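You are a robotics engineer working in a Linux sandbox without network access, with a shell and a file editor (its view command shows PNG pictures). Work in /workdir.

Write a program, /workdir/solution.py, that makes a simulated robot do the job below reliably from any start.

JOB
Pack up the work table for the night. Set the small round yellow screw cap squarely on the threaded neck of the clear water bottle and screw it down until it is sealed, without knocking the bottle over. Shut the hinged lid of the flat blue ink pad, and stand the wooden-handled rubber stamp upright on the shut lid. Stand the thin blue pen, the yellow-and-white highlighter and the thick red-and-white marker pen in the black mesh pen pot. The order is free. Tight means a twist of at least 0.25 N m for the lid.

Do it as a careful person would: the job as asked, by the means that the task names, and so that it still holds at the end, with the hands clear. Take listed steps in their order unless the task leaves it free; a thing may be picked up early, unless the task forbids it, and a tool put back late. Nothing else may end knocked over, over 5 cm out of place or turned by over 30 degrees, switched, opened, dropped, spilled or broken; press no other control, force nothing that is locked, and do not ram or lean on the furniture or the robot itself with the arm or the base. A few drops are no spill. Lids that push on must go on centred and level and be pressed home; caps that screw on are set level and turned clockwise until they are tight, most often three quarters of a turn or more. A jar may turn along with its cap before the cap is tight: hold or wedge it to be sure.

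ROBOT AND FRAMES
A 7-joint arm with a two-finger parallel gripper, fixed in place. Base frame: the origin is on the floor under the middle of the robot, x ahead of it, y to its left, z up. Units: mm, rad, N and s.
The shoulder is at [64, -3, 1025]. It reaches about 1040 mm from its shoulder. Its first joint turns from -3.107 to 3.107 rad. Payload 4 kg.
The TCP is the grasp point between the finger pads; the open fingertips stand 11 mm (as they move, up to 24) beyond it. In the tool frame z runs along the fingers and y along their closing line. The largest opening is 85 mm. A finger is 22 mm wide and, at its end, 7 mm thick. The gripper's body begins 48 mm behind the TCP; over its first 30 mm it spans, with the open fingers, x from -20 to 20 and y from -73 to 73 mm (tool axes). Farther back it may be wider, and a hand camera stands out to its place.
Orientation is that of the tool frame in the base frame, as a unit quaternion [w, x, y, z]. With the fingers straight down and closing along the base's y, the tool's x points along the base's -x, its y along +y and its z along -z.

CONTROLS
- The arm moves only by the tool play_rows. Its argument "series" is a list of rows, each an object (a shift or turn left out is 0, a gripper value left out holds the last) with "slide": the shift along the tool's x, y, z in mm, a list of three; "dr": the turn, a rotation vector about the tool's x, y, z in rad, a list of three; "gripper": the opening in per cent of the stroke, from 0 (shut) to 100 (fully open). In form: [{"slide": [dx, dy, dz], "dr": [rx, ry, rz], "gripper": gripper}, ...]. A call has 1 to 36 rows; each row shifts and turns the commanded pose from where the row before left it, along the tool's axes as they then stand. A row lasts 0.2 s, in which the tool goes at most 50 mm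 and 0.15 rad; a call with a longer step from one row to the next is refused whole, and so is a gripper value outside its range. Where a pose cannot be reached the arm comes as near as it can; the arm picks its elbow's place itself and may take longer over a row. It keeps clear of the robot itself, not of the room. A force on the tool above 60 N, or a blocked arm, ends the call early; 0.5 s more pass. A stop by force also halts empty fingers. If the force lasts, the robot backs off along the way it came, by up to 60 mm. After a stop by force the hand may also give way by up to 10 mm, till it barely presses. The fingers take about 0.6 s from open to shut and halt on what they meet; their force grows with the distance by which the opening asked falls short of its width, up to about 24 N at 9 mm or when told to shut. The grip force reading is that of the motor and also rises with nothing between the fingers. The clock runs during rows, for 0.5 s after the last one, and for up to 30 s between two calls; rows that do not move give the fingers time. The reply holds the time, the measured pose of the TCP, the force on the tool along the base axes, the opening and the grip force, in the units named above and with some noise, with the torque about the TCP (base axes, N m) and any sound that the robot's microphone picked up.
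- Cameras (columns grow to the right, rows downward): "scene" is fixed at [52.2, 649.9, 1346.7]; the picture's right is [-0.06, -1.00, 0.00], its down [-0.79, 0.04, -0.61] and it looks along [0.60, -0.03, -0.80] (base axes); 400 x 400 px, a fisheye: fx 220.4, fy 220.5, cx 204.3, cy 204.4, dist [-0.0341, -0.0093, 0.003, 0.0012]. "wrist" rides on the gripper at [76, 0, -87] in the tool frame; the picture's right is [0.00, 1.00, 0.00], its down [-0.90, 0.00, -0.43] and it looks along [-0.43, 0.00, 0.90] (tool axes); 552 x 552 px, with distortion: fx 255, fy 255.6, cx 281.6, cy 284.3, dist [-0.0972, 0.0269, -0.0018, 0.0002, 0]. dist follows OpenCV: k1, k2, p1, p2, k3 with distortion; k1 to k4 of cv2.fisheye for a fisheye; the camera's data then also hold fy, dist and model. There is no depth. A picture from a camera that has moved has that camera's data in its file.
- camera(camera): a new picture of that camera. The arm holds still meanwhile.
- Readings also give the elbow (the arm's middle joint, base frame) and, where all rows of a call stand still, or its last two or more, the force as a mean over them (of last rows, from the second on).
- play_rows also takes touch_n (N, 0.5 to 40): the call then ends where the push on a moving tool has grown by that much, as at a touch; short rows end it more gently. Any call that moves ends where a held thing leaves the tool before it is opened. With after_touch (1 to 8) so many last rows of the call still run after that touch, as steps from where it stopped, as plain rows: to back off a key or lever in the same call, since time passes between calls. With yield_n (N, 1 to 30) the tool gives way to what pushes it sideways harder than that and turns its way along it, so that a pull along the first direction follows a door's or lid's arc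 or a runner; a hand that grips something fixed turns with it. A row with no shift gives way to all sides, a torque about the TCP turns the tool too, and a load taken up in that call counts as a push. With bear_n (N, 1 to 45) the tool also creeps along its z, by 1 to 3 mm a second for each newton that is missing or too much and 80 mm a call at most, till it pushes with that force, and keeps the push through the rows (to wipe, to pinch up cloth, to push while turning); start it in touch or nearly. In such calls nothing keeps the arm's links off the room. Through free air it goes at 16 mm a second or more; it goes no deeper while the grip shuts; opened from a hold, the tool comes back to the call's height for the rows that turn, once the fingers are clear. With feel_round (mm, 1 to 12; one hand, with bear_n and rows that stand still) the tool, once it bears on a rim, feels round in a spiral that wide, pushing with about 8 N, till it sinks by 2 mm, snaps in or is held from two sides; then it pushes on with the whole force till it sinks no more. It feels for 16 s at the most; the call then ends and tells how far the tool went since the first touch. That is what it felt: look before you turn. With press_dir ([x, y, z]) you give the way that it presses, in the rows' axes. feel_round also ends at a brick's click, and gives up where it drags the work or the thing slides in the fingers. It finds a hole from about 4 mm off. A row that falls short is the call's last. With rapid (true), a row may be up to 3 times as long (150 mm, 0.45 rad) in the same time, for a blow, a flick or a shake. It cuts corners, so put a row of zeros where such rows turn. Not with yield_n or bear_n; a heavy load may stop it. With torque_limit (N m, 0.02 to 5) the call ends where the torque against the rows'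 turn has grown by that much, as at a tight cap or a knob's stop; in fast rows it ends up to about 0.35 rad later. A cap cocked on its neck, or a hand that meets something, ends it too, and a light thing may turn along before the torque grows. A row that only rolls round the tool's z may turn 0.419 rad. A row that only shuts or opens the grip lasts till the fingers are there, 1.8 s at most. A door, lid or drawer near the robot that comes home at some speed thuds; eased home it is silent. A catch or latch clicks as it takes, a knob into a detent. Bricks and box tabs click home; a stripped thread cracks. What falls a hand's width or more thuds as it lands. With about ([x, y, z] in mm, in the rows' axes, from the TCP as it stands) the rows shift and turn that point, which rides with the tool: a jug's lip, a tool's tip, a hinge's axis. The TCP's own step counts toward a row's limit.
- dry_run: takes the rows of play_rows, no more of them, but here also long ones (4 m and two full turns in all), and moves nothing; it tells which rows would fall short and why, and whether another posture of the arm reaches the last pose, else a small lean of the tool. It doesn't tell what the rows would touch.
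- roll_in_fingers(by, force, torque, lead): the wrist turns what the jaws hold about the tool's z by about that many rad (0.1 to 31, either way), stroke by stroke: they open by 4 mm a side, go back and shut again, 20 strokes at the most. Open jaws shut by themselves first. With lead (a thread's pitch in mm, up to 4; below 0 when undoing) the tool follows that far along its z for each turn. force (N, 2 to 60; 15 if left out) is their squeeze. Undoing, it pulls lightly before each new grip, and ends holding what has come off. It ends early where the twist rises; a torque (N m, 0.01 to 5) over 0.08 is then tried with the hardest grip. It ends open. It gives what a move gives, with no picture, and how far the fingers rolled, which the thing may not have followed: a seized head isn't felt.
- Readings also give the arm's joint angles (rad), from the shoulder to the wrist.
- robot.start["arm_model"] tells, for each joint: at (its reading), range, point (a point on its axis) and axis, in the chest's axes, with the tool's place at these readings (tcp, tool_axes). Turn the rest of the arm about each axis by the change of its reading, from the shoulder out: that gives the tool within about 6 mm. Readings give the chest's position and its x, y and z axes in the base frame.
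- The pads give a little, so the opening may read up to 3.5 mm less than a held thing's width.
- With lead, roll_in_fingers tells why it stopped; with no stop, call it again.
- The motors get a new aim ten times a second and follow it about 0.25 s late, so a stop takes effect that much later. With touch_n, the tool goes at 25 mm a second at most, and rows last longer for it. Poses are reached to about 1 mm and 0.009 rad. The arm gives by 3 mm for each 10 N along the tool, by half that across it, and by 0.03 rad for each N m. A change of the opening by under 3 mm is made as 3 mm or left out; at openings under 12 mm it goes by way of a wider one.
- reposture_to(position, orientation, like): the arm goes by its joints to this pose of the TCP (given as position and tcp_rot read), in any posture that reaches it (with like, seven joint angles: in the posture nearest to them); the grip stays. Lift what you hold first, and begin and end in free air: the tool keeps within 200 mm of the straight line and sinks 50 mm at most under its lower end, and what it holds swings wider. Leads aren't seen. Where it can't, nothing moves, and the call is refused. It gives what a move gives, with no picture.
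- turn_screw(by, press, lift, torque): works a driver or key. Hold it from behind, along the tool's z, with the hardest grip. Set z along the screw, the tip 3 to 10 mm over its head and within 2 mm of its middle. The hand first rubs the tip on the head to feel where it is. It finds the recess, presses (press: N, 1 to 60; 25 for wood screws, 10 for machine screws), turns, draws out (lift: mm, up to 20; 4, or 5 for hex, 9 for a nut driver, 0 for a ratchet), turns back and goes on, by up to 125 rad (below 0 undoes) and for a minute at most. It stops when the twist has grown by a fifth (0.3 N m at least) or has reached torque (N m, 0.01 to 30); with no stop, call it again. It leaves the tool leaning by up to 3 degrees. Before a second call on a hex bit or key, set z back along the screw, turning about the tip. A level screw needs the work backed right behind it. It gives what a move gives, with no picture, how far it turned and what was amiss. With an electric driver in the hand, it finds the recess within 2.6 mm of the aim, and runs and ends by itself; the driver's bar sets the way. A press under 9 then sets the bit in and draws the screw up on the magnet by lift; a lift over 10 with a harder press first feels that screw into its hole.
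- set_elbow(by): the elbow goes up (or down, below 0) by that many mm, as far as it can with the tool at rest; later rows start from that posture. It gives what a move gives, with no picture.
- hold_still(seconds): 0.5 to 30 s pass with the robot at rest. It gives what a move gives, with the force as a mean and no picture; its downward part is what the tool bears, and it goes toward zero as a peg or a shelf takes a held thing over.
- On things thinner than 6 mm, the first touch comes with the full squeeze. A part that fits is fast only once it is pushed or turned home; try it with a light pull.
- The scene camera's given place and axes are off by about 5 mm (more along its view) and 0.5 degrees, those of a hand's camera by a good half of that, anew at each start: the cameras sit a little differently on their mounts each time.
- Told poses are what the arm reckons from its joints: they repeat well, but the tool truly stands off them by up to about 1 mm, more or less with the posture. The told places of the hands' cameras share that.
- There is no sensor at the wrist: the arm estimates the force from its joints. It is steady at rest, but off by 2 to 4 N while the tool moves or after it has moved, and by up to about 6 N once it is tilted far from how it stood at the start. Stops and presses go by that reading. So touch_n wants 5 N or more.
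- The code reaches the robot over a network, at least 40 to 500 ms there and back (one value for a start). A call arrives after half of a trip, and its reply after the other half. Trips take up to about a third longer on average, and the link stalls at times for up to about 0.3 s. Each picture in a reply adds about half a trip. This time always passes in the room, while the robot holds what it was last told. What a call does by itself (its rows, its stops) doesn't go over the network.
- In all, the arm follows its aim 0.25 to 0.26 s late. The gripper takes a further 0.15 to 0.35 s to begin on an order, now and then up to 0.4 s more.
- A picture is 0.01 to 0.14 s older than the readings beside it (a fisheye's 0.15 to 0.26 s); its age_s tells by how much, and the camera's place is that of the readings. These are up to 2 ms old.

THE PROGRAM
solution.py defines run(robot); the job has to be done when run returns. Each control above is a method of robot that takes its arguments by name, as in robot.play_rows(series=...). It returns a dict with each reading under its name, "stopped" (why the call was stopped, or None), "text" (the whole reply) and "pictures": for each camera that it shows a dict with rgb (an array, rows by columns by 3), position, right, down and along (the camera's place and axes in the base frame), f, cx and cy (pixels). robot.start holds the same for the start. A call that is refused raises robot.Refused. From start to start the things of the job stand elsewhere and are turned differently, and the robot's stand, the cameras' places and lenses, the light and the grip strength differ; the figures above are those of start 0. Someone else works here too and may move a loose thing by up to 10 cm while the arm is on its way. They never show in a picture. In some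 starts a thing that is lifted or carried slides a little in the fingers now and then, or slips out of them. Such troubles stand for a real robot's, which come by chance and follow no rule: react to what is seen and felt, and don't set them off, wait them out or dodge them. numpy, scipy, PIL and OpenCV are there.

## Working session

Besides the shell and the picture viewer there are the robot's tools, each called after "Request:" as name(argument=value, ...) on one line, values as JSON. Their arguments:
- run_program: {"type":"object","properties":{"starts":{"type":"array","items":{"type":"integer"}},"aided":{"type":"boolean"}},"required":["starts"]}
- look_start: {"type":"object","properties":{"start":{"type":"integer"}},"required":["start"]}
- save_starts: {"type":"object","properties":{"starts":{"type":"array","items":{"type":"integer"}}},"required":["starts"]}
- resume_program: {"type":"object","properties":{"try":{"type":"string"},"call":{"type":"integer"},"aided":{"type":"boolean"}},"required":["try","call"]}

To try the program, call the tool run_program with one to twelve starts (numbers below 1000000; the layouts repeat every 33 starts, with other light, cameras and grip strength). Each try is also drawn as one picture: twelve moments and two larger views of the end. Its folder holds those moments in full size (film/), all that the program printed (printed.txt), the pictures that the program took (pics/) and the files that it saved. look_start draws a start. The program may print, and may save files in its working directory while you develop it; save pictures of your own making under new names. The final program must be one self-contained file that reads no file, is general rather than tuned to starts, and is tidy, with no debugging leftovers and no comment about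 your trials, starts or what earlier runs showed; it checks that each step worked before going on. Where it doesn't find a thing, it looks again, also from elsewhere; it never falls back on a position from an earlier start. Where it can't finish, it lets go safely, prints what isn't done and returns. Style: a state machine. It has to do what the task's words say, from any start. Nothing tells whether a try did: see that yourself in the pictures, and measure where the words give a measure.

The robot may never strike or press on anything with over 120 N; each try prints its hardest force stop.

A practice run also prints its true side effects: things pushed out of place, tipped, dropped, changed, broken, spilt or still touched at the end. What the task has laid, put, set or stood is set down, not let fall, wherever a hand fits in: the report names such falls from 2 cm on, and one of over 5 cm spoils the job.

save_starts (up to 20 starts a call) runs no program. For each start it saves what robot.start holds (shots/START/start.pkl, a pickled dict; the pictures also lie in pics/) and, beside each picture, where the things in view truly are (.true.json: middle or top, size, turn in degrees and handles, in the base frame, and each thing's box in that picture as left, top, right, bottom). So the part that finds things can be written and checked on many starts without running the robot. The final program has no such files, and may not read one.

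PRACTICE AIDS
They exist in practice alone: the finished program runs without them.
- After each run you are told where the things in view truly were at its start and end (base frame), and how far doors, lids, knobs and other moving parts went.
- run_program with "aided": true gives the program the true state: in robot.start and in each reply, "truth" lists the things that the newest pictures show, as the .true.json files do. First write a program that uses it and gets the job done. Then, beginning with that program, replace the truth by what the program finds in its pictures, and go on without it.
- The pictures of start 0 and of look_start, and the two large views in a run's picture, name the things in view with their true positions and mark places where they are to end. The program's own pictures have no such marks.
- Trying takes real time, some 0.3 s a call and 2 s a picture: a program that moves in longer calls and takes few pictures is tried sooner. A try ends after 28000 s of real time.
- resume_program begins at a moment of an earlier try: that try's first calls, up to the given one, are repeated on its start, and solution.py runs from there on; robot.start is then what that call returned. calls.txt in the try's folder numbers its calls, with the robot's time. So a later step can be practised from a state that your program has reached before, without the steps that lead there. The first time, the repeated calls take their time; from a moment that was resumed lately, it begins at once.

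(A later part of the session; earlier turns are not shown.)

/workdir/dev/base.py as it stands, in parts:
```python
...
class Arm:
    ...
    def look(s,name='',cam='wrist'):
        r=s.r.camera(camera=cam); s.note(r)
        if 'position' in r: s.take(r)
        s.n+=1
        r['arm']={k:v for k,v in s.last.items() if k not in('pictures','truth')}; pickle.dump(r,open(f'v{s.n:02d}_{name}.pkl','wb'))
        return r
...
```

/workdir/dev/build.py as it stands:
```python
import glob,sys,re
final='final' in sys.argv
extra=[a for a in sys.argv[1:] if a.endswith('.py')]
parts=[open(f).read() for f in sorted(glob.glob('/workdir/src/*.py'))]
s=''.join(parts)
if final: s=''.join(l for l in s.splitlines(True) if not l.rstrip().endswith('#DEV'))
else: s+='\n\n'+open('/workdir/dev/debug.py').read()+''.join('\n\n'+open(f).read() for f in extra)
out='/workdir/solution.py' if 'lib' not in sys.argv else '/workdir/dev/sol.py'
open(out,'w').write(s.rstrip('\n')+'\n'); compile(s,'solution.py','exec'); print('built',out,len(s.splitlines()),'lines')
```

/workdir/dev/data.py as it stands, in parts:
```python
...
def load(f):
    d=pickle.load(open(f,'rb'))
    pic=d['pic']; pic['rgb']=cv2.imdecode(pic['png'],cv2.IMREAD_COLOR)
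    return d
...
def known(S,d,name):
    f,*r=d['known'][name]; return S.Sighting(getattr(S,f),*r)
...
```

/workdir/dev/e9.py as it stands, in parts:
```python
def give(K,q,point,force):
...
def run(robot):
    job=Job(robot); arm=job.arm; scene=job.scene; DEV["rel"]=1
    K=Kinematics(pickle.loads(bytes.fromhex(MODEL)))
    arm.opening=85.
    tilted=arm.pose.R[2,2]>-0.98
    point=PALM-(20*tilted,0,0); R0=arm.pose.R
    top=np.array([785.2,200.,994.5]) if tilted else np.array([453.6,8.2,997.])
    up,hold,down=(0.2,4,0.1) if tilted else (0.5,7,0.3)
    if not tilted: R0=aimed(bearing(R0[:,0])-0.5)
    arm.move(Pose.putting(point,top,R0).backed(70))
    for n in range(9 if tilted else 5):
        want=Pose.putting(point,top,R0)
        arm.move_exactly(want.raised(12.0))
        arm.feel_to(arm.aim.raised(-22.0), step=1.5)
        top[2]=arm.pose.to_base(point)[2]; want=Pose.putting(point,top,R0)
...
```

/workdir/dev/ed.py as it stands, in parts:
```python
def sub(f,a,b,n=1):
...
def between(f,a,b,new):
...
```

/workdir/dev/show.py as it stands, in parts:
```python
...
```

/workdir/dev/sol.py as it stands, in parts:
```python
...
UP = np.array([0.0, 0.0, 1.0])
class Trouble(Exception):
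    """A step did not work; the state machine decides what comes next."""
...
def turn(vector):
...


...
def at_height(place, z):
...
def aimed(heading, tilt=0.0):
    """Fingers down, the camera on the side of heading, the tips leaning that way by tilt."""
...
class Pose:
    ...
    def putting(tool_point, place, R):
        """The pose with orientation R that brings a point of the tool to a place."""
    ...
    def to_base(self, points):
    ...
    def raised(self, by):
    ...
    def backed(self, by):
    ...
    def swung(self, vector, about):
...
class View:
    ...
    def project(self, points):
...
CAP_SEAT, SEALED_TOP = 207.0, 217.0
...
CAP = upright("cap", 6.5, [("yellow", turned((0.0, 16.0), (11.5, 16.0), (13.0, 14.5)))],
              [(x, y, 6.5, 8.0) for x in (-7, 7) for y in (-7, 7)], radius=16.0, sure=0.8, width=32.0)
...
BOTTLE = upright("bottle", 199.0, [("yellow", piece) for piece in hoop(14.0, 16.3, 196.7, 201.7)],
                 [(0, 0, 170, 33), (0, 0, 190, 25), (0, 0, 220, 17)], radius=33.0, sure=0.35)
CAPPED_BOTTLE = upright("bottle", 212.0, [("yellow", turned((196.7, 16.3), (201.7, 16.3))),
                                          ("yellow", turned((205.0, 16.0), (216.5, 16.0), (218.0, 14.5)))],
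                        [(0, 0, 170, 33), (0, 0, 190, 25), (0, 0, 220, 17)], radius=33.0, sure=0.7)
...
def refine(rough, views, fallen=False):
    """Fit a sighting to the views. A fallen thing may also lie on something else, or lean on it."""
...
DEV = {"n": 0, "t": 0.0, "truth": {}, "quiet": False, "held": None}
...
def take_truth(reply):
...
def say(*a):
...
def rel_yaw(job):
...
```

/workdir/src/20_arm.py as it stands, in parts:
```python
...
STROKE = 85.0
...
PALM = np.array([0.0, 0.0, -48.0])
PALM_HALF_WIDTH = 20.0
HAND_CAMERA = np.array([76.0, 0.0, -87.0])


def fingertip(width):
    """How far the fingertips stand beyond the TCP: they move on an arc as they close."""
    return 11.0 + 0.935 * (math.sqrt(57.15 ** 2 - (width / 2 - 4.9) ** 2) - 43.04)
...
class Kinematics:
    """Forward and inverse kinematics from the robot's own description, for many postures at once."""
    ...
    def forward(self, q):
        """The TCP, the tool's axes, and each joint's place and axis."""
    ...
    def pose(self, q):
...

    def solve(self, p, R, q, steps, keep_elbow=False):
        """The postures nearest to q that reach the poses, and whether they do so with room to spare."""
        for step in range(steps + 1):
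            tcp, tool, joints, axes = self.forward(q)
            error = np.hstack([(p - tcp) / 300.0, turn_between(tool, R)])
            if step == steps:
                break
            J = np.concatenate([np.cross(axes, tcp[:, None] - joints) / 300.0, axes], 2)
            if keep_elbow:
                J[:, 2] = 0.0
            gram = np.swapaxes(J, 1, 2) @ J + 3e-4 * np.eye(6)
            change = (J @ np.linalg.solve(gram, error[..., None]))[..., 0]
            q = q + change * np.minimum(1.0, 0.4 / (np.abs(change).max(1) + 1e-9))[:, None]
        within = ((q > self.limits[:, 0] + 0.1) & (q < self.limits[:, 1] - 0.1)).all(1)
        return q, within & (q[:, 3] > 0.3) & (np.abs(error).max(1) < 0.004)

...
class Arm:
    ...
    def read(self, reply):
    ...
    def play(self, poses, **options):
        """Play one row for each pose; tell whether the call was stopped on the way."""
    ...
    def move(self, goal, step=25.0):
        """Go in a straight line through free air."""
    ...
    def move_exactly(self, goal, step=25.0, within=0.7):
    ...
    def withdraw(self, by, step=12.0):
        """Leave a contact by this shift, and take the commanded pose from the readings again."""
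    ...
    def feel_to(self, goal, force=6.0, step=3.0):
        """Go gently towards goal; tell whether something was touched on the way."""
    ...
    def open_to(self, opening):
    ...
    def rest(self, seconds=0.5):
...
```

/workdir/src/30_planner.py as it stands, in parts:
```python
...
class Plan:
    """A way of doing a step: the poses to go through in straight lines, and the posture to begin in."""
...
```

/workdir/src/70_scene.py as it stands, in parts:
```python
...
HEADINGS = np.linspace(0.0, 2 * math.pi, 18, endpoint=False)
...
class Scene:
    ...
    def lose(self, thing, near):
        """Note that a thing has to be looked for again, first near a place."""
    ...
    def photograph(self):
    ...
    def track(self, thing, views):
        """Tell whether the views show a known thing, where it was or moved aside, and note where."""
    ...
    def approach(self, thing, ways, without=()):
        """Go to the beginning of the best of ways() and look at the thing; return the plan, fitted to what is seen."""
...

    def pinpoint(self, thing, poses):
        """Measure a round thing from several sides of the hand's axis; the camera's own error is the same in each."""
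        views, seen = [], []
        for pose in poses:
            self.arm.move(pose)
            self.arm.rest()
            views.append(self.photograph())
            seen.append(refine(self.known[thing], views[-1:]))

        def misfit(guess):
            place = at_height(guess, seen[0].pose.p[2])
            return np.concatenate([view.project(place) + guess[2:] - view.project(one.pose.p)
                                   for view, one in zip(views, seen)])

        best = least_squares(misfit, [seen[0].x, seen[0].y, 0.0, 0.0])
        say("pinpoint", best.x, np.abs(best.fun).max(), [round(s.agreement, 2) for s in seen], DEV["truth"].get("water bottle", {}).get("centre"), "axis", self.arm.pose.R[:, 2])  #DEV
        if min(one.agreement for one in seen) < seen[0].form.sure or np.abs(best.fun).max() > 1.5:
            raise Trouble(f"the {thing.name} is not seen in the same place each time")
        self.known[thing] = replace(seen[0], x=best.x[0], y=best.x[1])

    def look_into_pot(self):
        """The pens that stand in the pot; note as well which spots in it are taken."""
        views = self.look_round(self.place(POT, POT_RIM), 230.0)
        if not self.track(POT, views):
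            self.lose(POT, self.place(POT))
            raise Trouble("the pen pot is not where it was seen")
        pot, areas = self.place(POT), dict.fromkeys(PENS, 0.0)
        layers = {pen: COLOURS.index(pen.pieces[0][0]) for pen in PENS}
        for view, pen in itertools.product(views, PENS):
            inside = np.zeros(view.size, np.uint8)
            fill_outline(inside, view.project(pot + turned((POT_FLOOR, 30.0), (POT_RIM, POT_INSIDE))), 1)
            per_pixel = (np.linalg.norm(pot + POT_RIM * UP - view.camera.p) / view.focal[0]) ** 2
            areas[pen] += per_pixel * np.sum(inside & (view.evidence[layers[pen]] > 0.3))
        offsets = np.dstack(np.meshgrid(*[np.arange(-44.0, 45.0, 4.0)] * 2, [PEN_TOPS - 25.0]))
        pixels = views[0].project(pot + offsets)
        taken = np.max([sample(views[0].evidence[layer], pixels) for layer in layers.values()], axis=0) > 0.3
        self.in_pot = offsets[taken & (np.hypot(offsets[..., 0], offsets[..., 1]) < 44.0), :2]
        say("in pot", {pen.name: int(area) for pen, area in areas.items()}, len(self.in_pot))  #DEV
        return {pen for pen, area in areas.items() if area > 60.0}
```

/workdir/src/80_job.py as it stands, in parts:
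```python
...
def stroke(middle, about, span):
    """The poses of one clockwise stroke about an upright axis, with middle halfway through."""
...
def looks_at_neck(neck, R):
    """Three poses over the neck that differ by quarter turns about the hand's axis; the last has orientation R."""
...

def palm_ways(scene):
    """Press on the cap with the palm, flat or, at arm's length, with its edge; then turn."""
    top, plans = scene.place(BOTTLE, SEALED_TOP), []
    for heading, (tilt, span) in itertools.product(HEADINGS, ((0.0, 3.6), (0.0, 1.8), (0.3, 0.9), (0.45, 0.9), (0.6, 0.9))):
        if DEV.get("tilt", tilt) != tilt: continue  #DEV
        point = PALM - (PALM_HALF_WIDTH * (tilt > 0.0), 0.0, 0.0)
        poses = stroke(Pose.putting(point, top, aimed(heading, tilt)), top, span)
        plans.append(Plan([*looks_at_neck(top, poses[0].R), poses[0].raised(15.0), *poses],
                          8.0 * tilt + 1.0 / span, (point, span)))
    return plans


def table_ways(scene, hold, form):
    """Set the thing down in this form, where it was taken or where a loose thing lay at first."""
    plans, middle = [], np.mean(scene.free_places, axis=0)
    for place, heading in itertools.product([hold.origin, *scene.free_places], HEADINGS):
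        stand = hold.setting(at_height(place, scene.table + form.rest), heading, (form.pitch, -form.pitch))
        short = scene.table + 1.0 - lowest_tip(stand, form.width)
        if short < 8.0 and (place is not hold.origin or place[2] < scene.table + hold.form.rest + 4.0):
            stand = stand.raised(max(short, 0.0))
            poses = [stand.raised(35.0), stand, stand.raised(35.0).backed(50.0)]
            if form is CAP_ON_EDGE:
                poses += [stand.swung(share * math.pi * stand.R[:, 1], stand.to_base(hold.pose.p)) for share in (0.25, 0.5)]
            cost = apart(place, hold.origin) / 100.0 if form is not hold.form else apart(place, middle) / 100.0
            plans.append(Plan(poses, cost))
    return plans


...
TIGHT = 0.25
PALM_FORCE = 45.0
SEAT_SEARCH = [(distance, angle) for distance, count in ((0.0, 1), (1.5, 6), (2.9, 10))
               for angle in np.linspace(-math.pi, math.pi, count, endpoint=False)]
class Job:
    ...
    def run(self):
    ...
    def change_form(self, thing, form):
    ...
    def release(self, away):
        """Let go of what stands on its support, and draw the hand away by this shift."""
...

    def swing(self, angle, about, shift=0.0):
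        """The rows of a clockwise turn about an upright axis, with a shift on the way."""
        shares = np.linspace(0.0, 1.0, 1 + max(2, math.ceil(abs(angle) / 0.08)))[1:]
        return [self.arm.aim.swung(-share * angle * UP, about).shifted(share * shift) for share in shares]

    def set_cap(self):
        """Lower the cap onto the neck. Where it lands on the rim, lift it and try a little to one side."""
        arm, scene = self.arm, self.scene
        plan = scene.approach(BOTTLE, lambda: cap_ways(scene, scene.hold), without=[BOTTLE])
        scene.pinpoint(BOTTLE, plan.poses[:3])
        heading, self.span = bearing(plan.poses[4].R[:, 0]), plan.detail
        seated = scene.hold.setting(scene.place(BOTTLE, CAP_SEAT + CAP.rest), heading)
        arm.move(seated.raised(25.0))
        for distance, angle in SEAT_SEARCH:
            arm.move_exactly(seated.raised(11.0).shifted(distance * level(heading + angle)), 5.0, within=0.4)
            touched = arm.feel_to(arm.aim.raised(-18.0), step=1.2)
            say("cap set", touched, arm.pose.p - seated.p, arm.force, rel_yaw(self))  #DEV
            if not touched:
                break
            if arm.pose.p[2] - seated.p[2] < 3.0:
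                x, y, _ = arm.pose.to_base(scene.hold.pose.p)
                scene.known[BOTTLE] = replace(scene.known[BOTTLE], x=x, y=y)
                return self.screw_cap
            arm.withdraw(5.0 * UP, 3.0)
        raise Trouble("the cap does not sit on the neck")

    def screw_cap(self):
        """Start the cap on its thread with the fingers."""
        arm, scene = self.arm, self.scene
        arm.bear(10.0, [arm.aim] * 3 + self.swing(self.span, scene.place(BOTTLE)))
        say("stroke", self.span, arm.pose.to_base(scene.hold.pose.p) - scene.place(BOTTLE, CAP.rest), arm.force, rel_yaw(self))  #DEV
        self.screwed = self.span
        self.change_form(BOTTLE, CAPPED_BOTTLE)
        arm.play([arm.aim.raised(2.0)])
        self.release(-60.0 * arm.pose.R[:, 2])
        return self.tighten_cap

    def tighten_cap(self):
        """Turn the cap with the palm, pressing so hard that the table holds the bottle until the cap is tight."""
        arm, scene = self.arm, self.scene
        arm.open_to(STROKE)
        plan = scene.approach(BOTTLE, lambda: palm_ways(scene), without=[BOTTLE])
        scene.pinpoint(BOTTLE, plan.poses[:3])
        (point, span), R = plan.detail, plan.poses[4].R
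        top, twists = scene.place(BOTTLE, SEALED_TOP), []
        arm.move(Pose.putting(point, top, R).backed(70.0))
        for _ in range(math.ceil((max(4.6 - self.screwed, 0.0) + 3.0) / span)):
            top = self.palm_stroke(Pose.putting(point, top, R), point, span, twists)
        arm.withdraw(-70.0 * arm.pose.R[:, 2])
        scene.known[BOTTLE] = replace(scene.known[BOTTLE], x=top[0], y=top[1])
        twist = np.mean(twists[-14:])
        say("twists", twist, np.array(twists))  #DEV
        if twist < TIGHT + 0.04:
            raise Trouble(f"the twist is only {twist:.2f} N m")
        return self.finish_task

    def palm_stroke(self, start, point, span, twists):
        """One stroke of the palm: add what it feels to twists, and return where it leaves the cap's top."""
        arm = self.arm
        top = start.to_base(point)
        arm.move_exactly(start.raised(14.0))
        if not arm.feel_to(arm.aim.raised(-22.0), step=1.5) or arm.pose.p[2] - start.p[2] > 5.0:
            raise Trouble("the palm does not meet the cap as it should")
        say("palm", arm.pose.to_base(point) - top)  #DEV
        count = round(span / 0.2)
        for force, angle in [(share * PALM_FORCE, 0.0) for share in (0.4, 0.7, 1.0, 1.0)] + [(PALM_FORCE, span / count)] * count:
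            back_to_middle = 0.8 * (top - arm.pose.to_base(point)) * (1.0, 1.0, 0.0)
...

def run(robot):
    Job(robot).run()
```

Request:
resume_program(try="024_start1", call=69, aided=true)

```text
start 1: the program ran to its end; ended at 251 s after 83 calls; force stops 0; side effects: none; picture: runs/031_start1/film.png
truly, at the start (base frame, mm): water bottle middle [455.0, 8.0, 886.0], turned 70.0 degrees; ink pad lid middle [545.0, 455.0, 822.0], turned to 110.0 degrees (shut 0.0, open 180.0); rubber stamp middle [691.0, 267.0, 817.0], turned -96.0 degrees; ink pad middle [496.0, 477.0, 786.0], turned -114.0 degrees; pen middle [582.0, 78.0, 785.0], turned 177.0 degrees; pen pot middle [757.0, 2.0, 829.0], turned 97.0 degrees; highlighter middle [590.0, -97.0, 788.0], turned 0.0 degrees; marker pen middle [491.0, -151.0, 789.0], turned 0.0 degrees; marker pen cap middle [492.0, -99.0, 789.0], turned 0.0 degrees; lid middle [560.0, 200.0, 786.0], turned -90.0 degrees
truly, at the end (base frame, mm): water bottle middle [449.0, 10.0, 886.0], turned -51.0 degrees; ink pad lid middle [545.0, 455.0, 822.0], turned to 110.0 degrees (shut 0.0, open 180.0); rubber stamp middle [691.0, 267.0, 817.0], turned -96.0 degrees; ink pad middle [496.0, 477.0, 786.0], turned -114.0 degrees; pen middle [582.0, 78.0, 785.0], turned 177.0 degrees; pen pot middle [757.0, 2.0, 829.0], turned 97.0 degrees; highlighter middle [590.0, -97.0, 788.0], turned 0.0 degrees; marker pen middle [491.0, -151.0, 789.0], turned 0.0 degrees; lid middle [449.0, 10.0, 990.0], turned 8.0 degrees; marker pen cap middle [492.0, -99.0, 789.0], turned 0.0 degrees; highlighter cap middle [591.0, -50.0, 788.0], turned 0.0 degrees; middle table drawer middle [598.0, -25.0, 657.0], slid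 to 0.0 (shut 0.0, open 330.0); kitchen scale middle [780.0, -170.0, 789.0], turned -90.0 degrees
truly, parts that move: ink pad lid turns from 0 (shut) to 180 (open) degrees: 110 at the start, 110 to 110 on the way, 110 at the end; kitchen scale tare button slides from 0 (shut) to 2 (open) mm: -0 at the start, -0 to -0 on the way, -0 at the end; middle table drawer slides from 0 (shut) to 330 (open) mm: 0 at the start, 0 to 0 on the way, 0 at the end
```

Request:
resume_program(try="024_start12", call=67, aided=true)

```text
start 12: the program ran to its end; ended at 292 s after 131 calls; force stops 0; side effects: none; picture: runs/032_start12/film.png
truly, at the start (base frame, mm): water bottle middle [784.0, 201.0, 886.0], turned -150.0 degrees; ink pad lid middle [469.0, 429.0, 822.0], turned to 110.0 degrees (shut 0.0, open 180.0); rubber stamp middle [650.0, 206.0, 817.0], turned 128.0 degrees; ink pad middle [520.0, 444.0, 786.0], turned 106.0 degrees; pen middle [474.0, 6.0, 785.0], turned 110.0 degrees; pen pot middle [714.0, 88.0, 829.0], turned 19.0 degrees; highlighter middle [590.0, -97.0, 788.0], turned 0.0 degrees; marker pen middle [491.0, -151.0, 789.0], turned 0.0 degrees; marker pen cap middle [492.0, -99.0, 789.0], turned 0.0 degrees; highlighter cap middle [591.0, -50.0, 788.0], turned 0.0 degrees
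truly, at the end (base frame, mm): water bottle middle [793.0, 204.0, 886.0], turned -44.0 degrees; ink pad lid middle [469.0, 429.0, 822.0], turned to 110.0 degrees (shut 0.0, open 180.0); rubber stamp middle [650.0, 206.0, 817.0], turned 128.0 degrees; ink pad middle [520.0, 444.0, 786.0], turned 106.0 degrees; pen middle [474.0, 6.0, 785.0], turned 110.0 degrees; pen pot middle [714.0, 88.0, 829.0], turned 19.0 degrees; highlighter middle [590.0, -97.0, 788.0], turned 0.0 degrees; marker pen middle [491.0, -151.0, 789.0], turned 0.0 degrees; lid middle [793.0, 204.0, 990.0], turned -164.0 degrees; sponge middle [975.0, 235.0, 796.0]; pencil middle [965.0, 60.0, 784.0], turned -81.0 degrees; poetry book cover middle [780.0, 416.0, 811.0], turned to -0.0 degrees (shut 0.0, open 180.0); book middle [780.0, 412.0, 795.0], turned -90.0 degrees; paste tub lid middle [1015.0, 370.0, 826.0], turned -90.0 degrees; book label middle [932.0, 400.0, 780.0], turned -90.0 degrees; paste tub middle [1015.0, 370.0, 804.0], turned -90.0 degrees
truly, parts that move: ink pad lid turns from 0 (shut) to 180 (open) degrees: 110 at the start, 110 to 110 on the way, 110 at the end; poetry book cover turns from 0 (shut) to 180 (open) degrees: -0 at the start, -0 to -0 on the way, -0 at the end; desk fan vanes turns from 0 (shut) to 180 (open) degrees: -0 at the start, -0 to -0 on the way, -0 at the end
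```

```bash
cd /workdir && cat runs/031_start1/log.txt runs/032_start12/log.txt | cut -c1-170
```

```text
[143] touch [0.06,0.49,0.] 997.20 [-0.9,-0.3,1.2]
[154]   F 50.00 err [0.4,0.17,-0.14,-0.43,-0.36] [-0.52,-0.56,-0.51,-0.25,0.97] F [-1.1,0.1,48.7] lag 26.65
[154]   twist 0.43 [0.14,0.25,0.36,0.57,0.49,0.57,0.6] rel 59 bottle [453.0, 7.0] yaw 32 tilt 0 cap [453.0, 7.0, 990.0] tilt 0 []
[158]   after [-0.23,-0.4,-0.6] rel 59 bottle [452.0, 7.0] yaw 15 tilt 0 cap [452.0, 7.0, 990.0] tilt 0 []
[166] touch [0.34,0.09,0.] 996.50 [-3.3,-1.3,1.5]
[177]   F 50.00 err [-0.58,-1.1,-0.2,-0.03,1.64] [-1.21,-0.25,0.33,0.95,1.35] F [-2.7,-1.5,47.4] lag 26.91
[177]   twist 0.49 [0.41,0.63,0.44,0.57,0.49,0.53,0.34] rel 59 bottle [451.0, 10.0] yaw -74 tilt 0 cap [451.0, 10.0, 990.0] tilt 0 []
[182]   after [-0.17,-0.51,0.1] rel 60 bottle [453.0, 10.0] yaw -91 tilt 0 cap [453.0, 10.0, 990.0] tilt 0 []
[190] touch [0.29,0.06,0.] 996.60 [-0.6,0.1,1.8]
[200]   F 50.00 err [-1.17,0.09,0.26,-0.37,1.84] [-0.91,-0.12,0.06,-0.44,1.6] F [0.2,1.5,49.] lag 26.96
[200]   twist 0.37 [0.44,0.38,0.38,0.43,0.47,0.36,0.13] rel 59 bottle [455.0, 9.0] yaw -180 tilt 0 cap [455.0, 9.0, 990.0] tilt 0 []
[205]   after [-0.77,0.59,-0.2] rel 59 bottle [455.0, 9.0] yaw 163 tilt 0 cap [455.0, 9.0, 990.0] tilt 0 []
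[213] touch [0.6,0.1,0.] 996.50 [-1.,-0.8,0.3]
[224]   F 50.00 err [-1.5,-0.1,0.26,-0.37,1.84] [-1.25,-0.23,0.12,-0.25,1.79] F [0.4,-0.3,51.2] lag 26.97
[224]   twist 0.33 [0.62,0.38,0.4,0.25,0.21,0.16,0.26] rel 59 bottle [452.0, 6.0] yaw 73 tilt 0 cap [452.0, 6.0, 990.0] tilt 0 []
[228]   after [-1.04,-0.22,0.2] rel 60 bottle [452.0, 6.0] yaw 56 tilt 0 cap [452.0, 6.0, 990.0] tilt 0 []
[236] touch [1.09,0.37,0.] 996.60 [-1.3,-1.,1.9]
[246]   F 50.00 err [-0.73,-1.64,-0.45,0.34,1.64] [-2.01,-0.74,-0.44,0.57,1.79] F [-1.1,-0.7,48.8] lag 25.99
[246]   twist 0.44 [0.35,0.42,0.39,0.46,0.41,0.45,0.63] rel 59 bottle [447.0, 8.0] yaw -33 tilt 0 cap [447.0, 8.0, 990.0] tilt 0 []
[251]   after [-1.14,0.13,-0.2] rel 59 bottle [449.0, 10.0] yaw -51 tilt 0 cap [449.0, 10.0, 990.0] tilt 0 []
[138] touch [-0.08,-0.37,0.] 994.15 [0.7,0.4,1.8]
[145]   F 29.00 err [-0.39,-0.39,0.52,-0.69,0.48] [-0.44,-0.65,0.2,-0.69,0.48] F [5.2,2.5,29.6] lag 31.83
[145]   twist 0.16 [0.08,0.23,0.22,0.12] rel 50 bottle [784.0, 200.0] yaw -150 tilt 0 cap [784.0, 200.0, 992.0] tilt 0 []
[149]   after [-0.08,-0.36,-0.15] rel 45 bottle [784.0, 200.0] yaw -150 tilt 0 cap [784.0, 200.0, 992.0] tilt 0 []
[156] touch [-0.09,0.53,0.] 993.59 [0.2,0.,2.5]
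[162]   F 28.82 err [-0.32,0.12,1.14,-0.76,0.6] [-0.89,-0.69,0.2,-0.5,0.48] F [4.2,2.7,27.2] lag 31.57
[162]   twist 0.19 [0.15,0.22,0.15,0.25] rel 358 bottle [784.0, 200.0] yaw -151 tilt 0 cap [783.0, 200.0, 991.0] tilt 0 []
[166]   after [0.06,-0.4,-0.24] rel 353 bottle [785.0, 200.0] yaw -151 tilt 0 cap [785.0, 200.0, 991.0] tilt 0 []
[172] touch [-0.01,0.73,0.] 993.07 [-0.3,0.2,1.3]
[179]   F 28.66 err [-0.2,0.16,0.86,-0.62,0.76] [-0.14,-0.39,0.09,-0.5,0.05] F [4.4,1.4,28.5] lag 31.47
[179]   twist 0.21 [0.33,0.09,0.27,0.16] rel 306 bottle [784.0, 200.0] yaw -152 tilt 0 cap [784.0, 199.0, 991.0] tilt 0 []
[183]   after [-0.37,0.2,-0.19] rel 301 bottle [785.0, 199.0] yaw -152 tilt 0 cap [785.0, 199.0, 991.0] tilt 0 []
[190] touch [0.36,0.32,0.] 992.34 [-0.6,0.1,2.6]
[197]   F 28.60 err [-0.32,-0.39,0.99,-0.59,0.19] [-0.58,-1.13,0.24,-0.5,0.29] F [5.3,1.8,29.] lag 31.62
[197]   twist 0.27 [0.2,0.3,0.31,0.29] rel 255 bottle [784.0, 199.0] yaw -154 tilt 0 cap [783.0, 198.0, 990.0] tilt 0 []
[200]   after [-0.41,-0.23,0.53] rel 256 bottle [784.0, 197.0] yaw -160 tilt 0 cap [784.0, 197.0, 990.0] tilt 0 []
[208] touch [0.55,-0.45,0.] 992.12 [0.3,0.7,1.8]
[215]   F 28.58 err [-1.67,-0.39,0.87,-0.86,0.98] [-1.75,-0.96,-0.13,-0.69,1.02] F [1.9,0.9,28.4] lag 31.41
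[215]   twist 0.39 [0.31,0.43,0.35,0.46] rel 244 bottle [780.0, 198.0] yaw 166 tilt 0 cap [780.0, 198.0, 990.0] tilt 0 []
[219]   after [0.57,0.19,0.05] rel 244 bottle [780.0, 199.0] yaw 160 tilt 0 cap [780.0, 199.0, 990.0] tilt 0 []
[227] touch [0.58,0.86,0.] 992.12 [0.,0.4,2.6]
[233]   F 28.50 err [-2.45,-1.89,1.42,-0.94,0.49] [-1.96,-1.23,0.38,-1.13,0.52] F [0.7,1.5,28.6] lag 31.46
[233]   twist 0.27 [0.16,0.28,0.33,0.32] rel 243 bottle [778.0, 201.0] yaw 115 tilt 0 cap [778.0, 201.0, 990.0] tilt 0 []
[237]   after [-0.23,-0.64,-0.13] rel 243 bottle [779.0, 203.0] yaw 109 tilt 0 cap [779.0, 203.0, 990.0] tilt 0 []
[245] touch [0.41,-0.21,0.] 991.85 [0.3,0.9,1.2]
[252]   F 28.51 err [-2.14,1.09,0.92,-0.01,0.83] [-1.88,-0.17,0.69,-0.12,0.18] F [1.4,1.2,27.3] lag 31.10
[252]   twist 0.36 [0.41,0.38,0.26,0.38] rel 242 bottle [781.0, 207.0] yaw 64 tilt 0 cap [781.0, 207.0, 990.0] tilt 0 []
[255]   after [0.17,0.44,0.5] rel 242 bottle [782.0, 208.0] yaw 58 tilt 0 cap [782.0, 208.0, 990.0] tilt 0 []
[263] touch [0.23,-0.39,0.] 991.78 [0.4,0.1,0.5]
[270]   F 28.45 err [-2.06,0.86,1.16,-0.15,0.86] [-2.03,0.24,0.31,-0.31,0.91] F [1.,0.6,29.7] lag 31.28
[270]   twist 0.33 [0.3,0.29,0.34,0.38] rel 241 bottle [787.0, 208.0] yaw 13 tilt 0 cap [787.0, 208.0, 990.0] tilt 0 []
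[274]   after [-0.13,0.8,0.44] rel 241 bottle [788.0, 209.0] yaw 7 tilt 0 cap [788.0, 209.0, 990.0] tilt 0 []
[281] touch [0.1,-0.56,0.] 991.85 [-0.3,0.8,0.9]
[288]   F 28.45 err [-1.36,-0.66,0.71,-0.65,0.52] [-1.51,-1.21,0.25,-0.94,1.11] F [0.5,-0.2,28.8] lag 31.30
[288]   twist 0.41 [0.43,0.58,0.39,0.24] rel 240 bottle [792.0, 203.0] yaw -38 tilt 0 cap [792.0, 203.0, 990.0] tilt 0 []
[292]   after [0.32,0.34,0.4] rel 240 bottle [793.0, 204.0] yaw -44 tilt 0 cap [793.0, 204.0, 990.0] tilt 0 []
```

```bash
cd /workdir
tail -2 runs/032_start12/calls.txt; python3 - <<'EOF'
s=open('/workdir/dev/e9.py').read()
a=s.index("    top=np.array"); b=s.index("MODEL=")
s=s[:a]+'''    take_truth(robot.camera(camera="wrist")); print(DEV["truth"].get("lid"),DEV["truth"].get("water bottle"))
    for FORCE,rows in ((31,8),(38,8),(45,8),(45,4)):
        rel_yaw(job); c=DEV["truth"]["lid"]["centre"]; top=np.array([c[0],c[1],992.])
        want=Pose.putting(point,top,R0)
        arm.move_exactly(want.raised(12.0))
        arm.feel_to(arm.aim.raised(-22.0), step=1.5)
        top[2]=arm.pose.to_base(point)[2]; want=Pose.putting(point,top,R0)
        def pressed(angle,force):
            w=want.swung(-angle*UP,top); s,r=give(K,arm.q,point,force*UP)
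            return Pose(w.p-s*(.8,.8,1),turn(-r)@w.R)
        arm.play([pressed(.1*s,28*s) for s in np.linspace(0,1,9)[1:]])
        ss=np.linspace(0,1,rows+1)[1:]
        arm.play([pressed(.1+.25*s,28+(FORCE-28)*s) for s in ss[1::2]]+[pressed(.35+.4*s,FORCE) for s in ss]+[pressed(.75+.15*s,FORCE+(25-FORCE)*s) for s in ss[1::2]])
        say(FORCE,rows,arm.stopped,arm.force,arm.pose.to_base(point)-top,rel_yaw(job))
        if not arm.stopped: arm.play([pressed(.9,25*(1-s)) for s in np.linspace(0,1,9)[1:]])
        arm.withdraw(12*UP,5.0)
        say("  after",rel_yaw(job))
'''+s[b:]
s=s.replace("R0=arm.pose.R","R0=arm.pose.swung(0.94*UP,arm.pose.p).R")
open('/workdir/dev/e10.py','w').write(s)
EOF
python3 dev/build.py dev/e10.py
```

```text
197 291.5 s camera
198 291.6 s camera
built /workdir/solution.py 1849 lines
```

Request:
resume_program(try="032_start12", call=196, aided=true)

```text
start 12: the program ran to its end; ended at 356 s after 53 calls; force stops 0; side effects: none; picture: runs/033_start12/film.png
truly, at the start (base frame, mm): water bottle middle [784.0, 201.0, 886.0], turned -150.0 degrees; ink pad lid middle [469.0, 429.0, 822.0], turned to 110.0 degrees (shut 0.0, open 180.0); rubber stamp middle [650.0, 206.0, 817.0], turned 128.0 degrees; ink pad middle [520.0, 444.0, 786.0], turned 106.0 degrees; pen middle [474.0, 6.0, 785.0], turned 110.0 degrees; pen pot middle [714.0, 88.0, 829.0], turned 19.0 degrees; highlighter middle [590.0, -97.0, 788.0], turned 0.0 degrees; marker pen middle [491.0, -151.0, 789.0], turned 0.0 degrees; marker pen cap middle [492.0, -99.0, 789.0], turned 0.0 degrees; highlighter cap middle [591.0, -50.0, 788.0], turned 0.0 degrees
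truly, at the end (base frame, mm): water bottle middle [784.0, 197.0, 886.0], turned 121.0 degrees; ink pad lid middle [469.0, 429.0, 822.0], turned to 110.0 degrees (shut 0.0, open 180.0); rubber stamp middle [650.0, 206.0, 817.0], turned 128.0 degrees; ink pad middle [520.0, 444.0, 786.0], turned 106.0 degrees; pen middle [474.0, 6.0, 785.0], turned 110.0 degrees; pen pot middle [714.0, 88.0, 829.0], turned 19.0 degrees; highlighter middle [590.0, -97.0, 788.0], turned 0.0 degrees; marker pen middle [491.0, -151.0, 789.0], turned 0.0 degrees; lid middle [784.0, 197.0, 990.0], turned -5.0 degrees; sponge middle [975.0, 235.0, 796.0]; pencil middle [965.0, 60.0, 784.0], turned -81.0 degrees; poetry book cover middle [780.0, 416.0, 811.0], turned to -0.0 degrees (shut 0.0, open 180.0); book middle [780.0, 412.0, 795.0], turned -90.0 degrees; paste tub lid middle [1015.0, 370.0, 826.0], turned -90.0 degrees; book label middle [932.0, 400.0, 780.0], turned -90.0 degrees; paste tub middle [1015.0, 370.0, 804.0], turned -90.0 degrees
truly, parts that move: ink pad lid turns from 0 (shut) to 180 (open) degrees: 110 at the start, 110 to 110 on the way, 110 at the end; poetry book cover turns from 0 (shut) to 180 (open) degrees: -0 at the start, -0 to -0 on the way, -0 at the end; desk fan vanes turns from 0 (shut) to 180 (open) degrees: -0 at the start, -0 to -0 on the way, -0 at the end
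{'name': 'lid', 'centre': [793.0, 204.0, 990.0], 'size': [32.0, 32.0, 13.0], 'yaw': -164.0, 'tilt': 0, 'foot_top_z': [984.0, 997.0]} {'name': 'water bottle', 'centre': [793.0, 204.0, 886.0], 'size': [64.0, 64.0, 213.0], 'yaw': -44.0, 'tilt': 0, 'foot_top_z': [780.0, 993.0]}
```

```bash
cd /workdir && cat $(ls -d runs/*_start12 | tail -1)/log.txt | cut -c1-200
```

```text
[303] 31 8 None [0.2,-0.7,27.1] [-0.92,-0.92,-0.77] rel 239 bottle [791.0, 203.0] yaw -93 tilt 0 cap [791.0, 203.0, 990.0] tilt 0 []
[307]   after rel 240 bottle [791.0, 204.0] yaw -94 tilt 0 cap [791.0, 204.0, 990.0] tilt 0 []
[319] 38 8 None [0.7,-0.1,25.3] [-1.58,-1.16,-0.63] rel 239 bottle [788.0, 202.0] yaw -143 tilt 0 cap [788.0, 202.0, 990.0] tilt 0 []
[323]   after rel 240 bottle [788.0, 202.0] yaw -144 tilt 0 cap [788.0, 202.0, 990.0] tilt 0 []
[337] 45 8 None [-0.9,-1.8,24.9] [-1.22,-2.18,-0.6] rel 239 bottle [786.0, 200.0] yaw 166 tilt 0 cap [786.0, 200.0, 990.0] tilt 0 []
[341]   after rel 239 bottle [786.0, 200.0] yaw 166 tilt 0 cap [786.0, 200.0, 990.0] tilt 0 []
[352] 45 4 None [1.4,-1.9,25.4] [-0.75,-2.97,-0.48] rel 233 bottle [785.0, 197.0] yaw 122 tilt 0 cap [785.0, 198.0, 990.0] tilt 0 []
[356]   after rel 234 bottle [784.0, 197.0] yaw 121 tilt 0 cap [784.0, 197.0, 990.0] tilt 0 []
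```

```bash
cd /workdir && cat > dev/t_stiff2.py <<'EOF'
import sys,re; sys.path.insert(0,'dev')
from show import *
from scipy.optimize import least_squares
K=S.Kinematics(pickle.load(open('shots/12/start.pkl','rb')))
def give(q,pt,F,k,a=.3):
    tcp,tool,joints,axes=(a_[0] for a_ in K.forward(q[None]))
    c=tcp+tool@pt
    dq=np.sum(axes*np.cross(c-joints,F),1)/(k*1e5)
    return np.r_[dq@np.cross(axes,tcp-joints)+tool@(np.array([.15,.15,a])*(F@tool)), dq@axes+3e-5*np.cross(c-tcp,F)]
k0=np.full(7,9.3)
D=[(np.array([-0.1,0.32,-0.15,1.81,0.06,1.01,0.4]),np.array([0,0,-48.]),50,48.8,np.array([-1.1,-.5,0,0,0,0])),
   (np.array([0.11,1.05,-0.38,0.54,0.1,1.19,0.54]),np.array([-20,0,-48.]),28.5,28.5,np.array([-1.9,-.4,-.3,.006,-.006,0]))]
for q,pt,fc,fm,e in D: print(give(q,pt,fc*S.UP,k0).round(3))
def res(g):
    k=np.array([g[0],g[0],g[1],g[1],g[2],g[2],g[2]])
    return np.concatenate([((give(q,pt,fm*S.UP,k)-give(q,pt,fc*S.UP,k0)-e)*[1,1,.7,150,150,0]) for q,pt,fc,fm,e in D])
r=least_squares(res,[9,9,9]); print(r.x,r.fun.round(2))
EOF
python3 dev/t_stiff2.py
```

```text
[ 8.4050e+00  3.6200e-01  2.7291e+01 -1.0000e-03 -3.5000e-02  0.0000e+00]
[ 3.9330e+00  4.3400e-01  3.1048e+01 -1.3000e-02 -1.2000e-02 -3.0000e-03]
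[ 8.55459857 11.22578958 29.14013478] [-0.13  0.4  -0.41 -0.04  0.23 -0.    1.08 -0.11  0.48 -1.25  1.06  0.  ]
```

```bash
cd /workdir
cat > /tmp/p.py <<'EOF'
import sys; sys.path.insert(0,'/workdir/dev')
from ed import *
sub('20_arm.py','''HAND_CAMERA = np.array([76.0, 0.0, -87.0])
''','''HAND_CAMERA = np.array([76.0, 0.0, -87.0])
JOINT_STIFFNESS = np.array([8.6, 8.6, 11.0, 11.0, 15.0, 15.0, 15.0]) * 1e5   # N mm for each rad
HAND_GIVE, HAND_BEND = np.array([0.15, 0.15, 0.3]), 3e-5                    # mm for each N, rad for each N mm
GREATEST_LAG = 31.5                                                         # beyond this, an arm at rest is "blocked"
''')
sub('20_arm.py','''    def solve(self, p, R, q''','''    def give(self, q, point):
        """How far the TCP shifts and turns for each newton that pushes a point of the tool up."""
        tcp, tool, joints, axes = (part[0] for part in self.forward(q[None]))
        place = tcp + tool @ point
        bends = np.sum(axes * np.cross(place - joints, UP), axis=1) / JOINT_STIFFNESS
        return (bends @ np.cross(axes, tcp - joints) + tool @ (HAND_GIVE * tool[2]),
                bends @ axes + HAND_BEND * np.cross(place - tcp, UP))

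    def solve(self, p, R, q''')
between('70_scene.py','    def pinpoint(self','    def look_into_pot','''    def pinpoint(self, thing, poses):
        """Measure a round thing from several sides of the hand's axis; the camera's own error is the same in each.

        Return the correction to what the last view alone says.
        """
        views, seen = [], []
        for pose in poses:
            self.arm.move(pose)
            self.arm.rest()
            views.append(self.photograph())
            seen.append(refine(self.known[thing], views[-1:]))

        def misfit(guess):
            place = at_height(guess, seen[0].pose.p[2])
            return np.concatenate([view.project(place) + guess[2:] - view.project(one.pose.p)
                                   for view, one in zip(views, seen)])

        best = least_squares(misfit, [seen[0].x, seen[0].y, 0.0, 0.0])
        say("pinpoint", best.x, np.abs(best.fun).max(), [round(s.agreement, 2) for s in seen], DEV["truth"].get("water bottle", {}).get("centre"), "axis", self.arm.pose.R[:, 2])  #DEV
        if min(one.agreement for one in seen) < seen[0].form.sure or np.abs(best.fun).max() > 1.5:
            raise Trouble(f"the {thing.name} is not seen in the same place each time")
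        self.known[thing] = replace(seen[0], x=best.x[0], y=best.x[1])
        return self.known[thing].pose.p - seen[-1].pose.p

''')
between('80_job.py','def palm_ways','def table_ways','''def palm_ways(scene):
    """Press on the cap with the palm, flat or, at arm's length, with its edge; then turn."""
    top, plans = scene.place(BOTTLE, SEALED_TOP), []
    for heading, (tilt, span) in itertools.product(HEADINGS, ((0.0, 2.0), (0.0, 0.9), (0.3, 0.9), (0.45, 0.9), (0.6, 0.9))):
        if DEV.get("tilt", tilt) != tilt: continue  #DEV
        point = PALM - (PALM_HALF_WIDTH * (tilt > 0.0), 0.0, 0.0)
        poses = stroke(Pose.putting(point, top, aimed(heading, tilt)), top, span)
        plans.append(Plan([*looks_at_neck(top, poses[0].R), poses[0].raised(15.0), *poses, poses[-1].raised(-25.0)],
                          8.0 * tilt + 2.0 / span, (point, span)))
    return plans


''')
sub('80_job.py',', poses[-1].raised(-25.0)]',']')
sub('80_job.py','''PALM_FORCE = 45.0
''','''PALM_FORCE = 48.0
THREAD_PITCH, THREAD_TURN = 4.0, 1.5 * math.pi
''')
between('80_job.py','    def swing(self','    def set_cap','''    def twisting(self, start, point, course):
        """Rows that turn the hand clockwise about a point of it and press that point down.

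        The course lists (angle from start, force). Each row leads the hand by as much as the arm gives under
        that force, so that nothing pushes the bottle sideways.
        """
        shift, bend = self.scene.planner.kinematics.give(self.arm.q, point)
        turned_to = [start.swung(-angle * UP, start.to_base(point)) for angle, _ in course]
        return [Pose(pose.p - force * shift, turn(-force * bend) @ pose.R) for pose, (_, force) in zip(turned_to, course)]

''')
between('80_job.py','    def screw_cap','def run(robot)','''    def screw_cap(self):
        """Start the cap on its thread with the fingers."""
        arm, scene = self.arm, self.scene
        start, point = arm.pose, scene.hold.pose.p
        course = [(0.0, 5.0), (0.0, 10.0)] + [(angle, 10.0) for angle in np.arange(0.0, self.span, 0.08)]
        rows = self.twisting(start, point, course + [(course[-1][0], force) for force in (5.0, 0.0)])
        arm.play([row.raised(-THREAD_PITCH * min(i * 0.08, self.span) / (2 * math.pi)) for i, row in enumerate(rows)])
        say("stroke", self.span, arm.pose.to_base(point) - scene.place(BOTTLE, CAP.rest), arm.force, rel_yaw(self))  #DEV
        self.screwed = self.span
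        self.change_form(BOTTLE, CAPPED_BOTTLE)
        self.release(-60.0 * arm.pose.R[:, 2])
        return self.tighten_cap

    def tighten_cap(self):
        """Turn the cap with the palm, pressing so hard that the table holds the bottle until the cap is tight."""
        arm, scene = self.arm, self.scene
        arm.open_to(STROKE)
        plan = scene.approach(BOTTLE, lambda: palm_ways(scene), without=[BOTTLE])
        correction = scene.pinpoint(BOTTLE, plan.poses[:3])
        (point, span), look, twists = plan.detail, plan.poses[2], []
        top = scene.place(BOTTLE, SEALED_TOP)
        for _ in range(math.ceil((max(THREAD_TURN - self.screwed, 0.0) + 5.5) / span)):
            twists += self.palm_stroke(Pose.putting(point, top, look.R), point, span)
            self.screwed += span
            arm.move(look)
            arm.rest()
            if not scene.track(BOTTLE, [scene.photograph()]):
                scene.lose(BOTTLE, top)
                raise Trouble("the cap is not seen on the bottle")
            top = scene.place(BOTTLE, SEALED_TOP) + correction
            say("twist", np.mean(twists[-12:]) if twists else 0, len(twists), top, rel_yaw(self))  #DEV
            if self.screwed > THREAD_TURN + 1.5 and len(twists) >= 12 and np.mean(twists[-12:]) > TIGHT + 0.05:
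                return self.finish_task
        raise Trouble("the twist on the cap stays too low")

    def palm_stroke(self, start, point, span):
        """One stroke of the palm, ending over where it began. Return the twists felt in its last part."""
        arm = self.arm
        arm.move(start.backed(60.0))
        arm.move_exactly(start.raised(12.0))
        if not arm.feel_to(arm.aim.raised(-22.0), step=1.5) or arm.pose.p[2] - start.p[2] > 5.0:
            raise Trouble("the palm does not meet the cap as it should")
        start = start.raised(arm.pose.p[2] - start.p[2])
        steady = min(PALM_FORCE, GREATEST_LAG / np.linalg.norm(self.scene.planner.kinematics.give(arm.q, point)[0]))
        firm = max(steady, PALM_FORCE - 5.0)
        course = [*np.linspace((0.0, 0.0), (0.15 * span, steady), 11)[1:],
                  *np.linspace((0.15 * span, steady), (0.7 * span, firm), 1 + round(5.5 * span))[1:]]
        course = [(angle, firm if 0.3 * span < angle < 0.69 * span else min(force, steady)) for angle, force in course]
        twists, stops = [], np.linspace(0.7 * span, 0.97 * span, round(3.0 * span))
        for part in [course] + [[(angle, steady)] for angle in stops[1:]]:
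            if arm.play(self.twisting(start, point, part)):
                break
            twists.append((arm.torque - np.cross(arm.pose.R @ point, arm.force) / 1000.0)[2])
        else:
            say("palm", steady, arm.force, arm.pose.to_base(point) - start.to_base(point), np.array(twists))  #DEV
            arm.play(self.twisting(start, point, np.linspace((stops[-1], steady), (span, 0.0), 9)[1:]))
        arm.withdraw(12.0 * UP, 5.0)
        arm.move(start.raised(12.0))
        arm.move(start.backed(60.0))
        return twists


''')
between('80_job.py','        course = [*np.linspace((0.0, 0.0), (0.15 * span','        for part in [course]','''        stops, twists = np.linspace(0.7 * span, 0.97 * span, round(3.0 * span)), []
        course = [*np.linspace((0.0, 0.0), (0.15 * span, steady), 11)[1:]]
        for angle in np.linspace(0.15 * span, stops[0], 1 + round(5.5 * span))[1:]:
            course.append((angle, firm if 0.3 * span < angle < stops[0] else (firm + steady) / 2))
        course.append((stops[0] + 0.03, steady))
''')
EOF
python3 /tmp/p.py; sed -n '/def palm_stroke/,/return twists/p' src/80_job.py
```

```text
    def palm_stroke(self, start, point, span):
        """One stroke of the palm, ending over where it began. Return the twists felt in its last part."""
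        arm = self.arm
        arm.move(start.backed(60.0))
        arm.move_exactly(start.raised(12.0))
        if not arm.feel_to(arm.aim.raised(-22.0), step=1.5) or arm.pose.p[2] - start.p[2] > 5.0:
            raise Trouble("the palm does not meet the cap as it should")
        start = start.raised(arm.pose.p[2] - start.p[2])
        steady = min(PALM_FORCE, GREATEST_LAG / np.linalg.norm(self.scene.planner.kinematics.give(arm.q, point)[0]))
        firm = max(steady, PALM_FORCE - 5.0)
        stops, twists = np.linspace(0.7 * span, 0.97 * span, round(3.0 * span)), []
        course = [*np.linspace((0.0, 0.0), (0.15 * span, steady), 11)[1:]]
        for angle in np.linspace(0.15 * span, stops[0], 1 + round(5.5 * span))[1:]:
            course.append((angle, firm if 0.3 * span < angle < stops[0] else (firm + steady) / 2))
        course.append((stops[0] + 0.03, steady))
        for part in [course] + [[(angle, steady)] for angle in stops[1:]]:
            if arm.play(self.twisting(start, point, part)):
                break
            twists.append((arm.torque - np.cross(arm.pose.R @ point, arm.force) / 1000.0)[2])
        else:
            say("palm", steady, arm.force, arm.pose.to_base(point) - start.to_base(point), np.array(twists))  #DEV
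            arm.play(self.twisting(start, point, np.linspace((stops[-1], steady), (span, 0.0), 9)[1:]))
        arm.withdraw(12.0 * UP, 5.0)
        arm.move(start.raised(12.0))
        arm.move(start.backed(60.0))
        return twists
```

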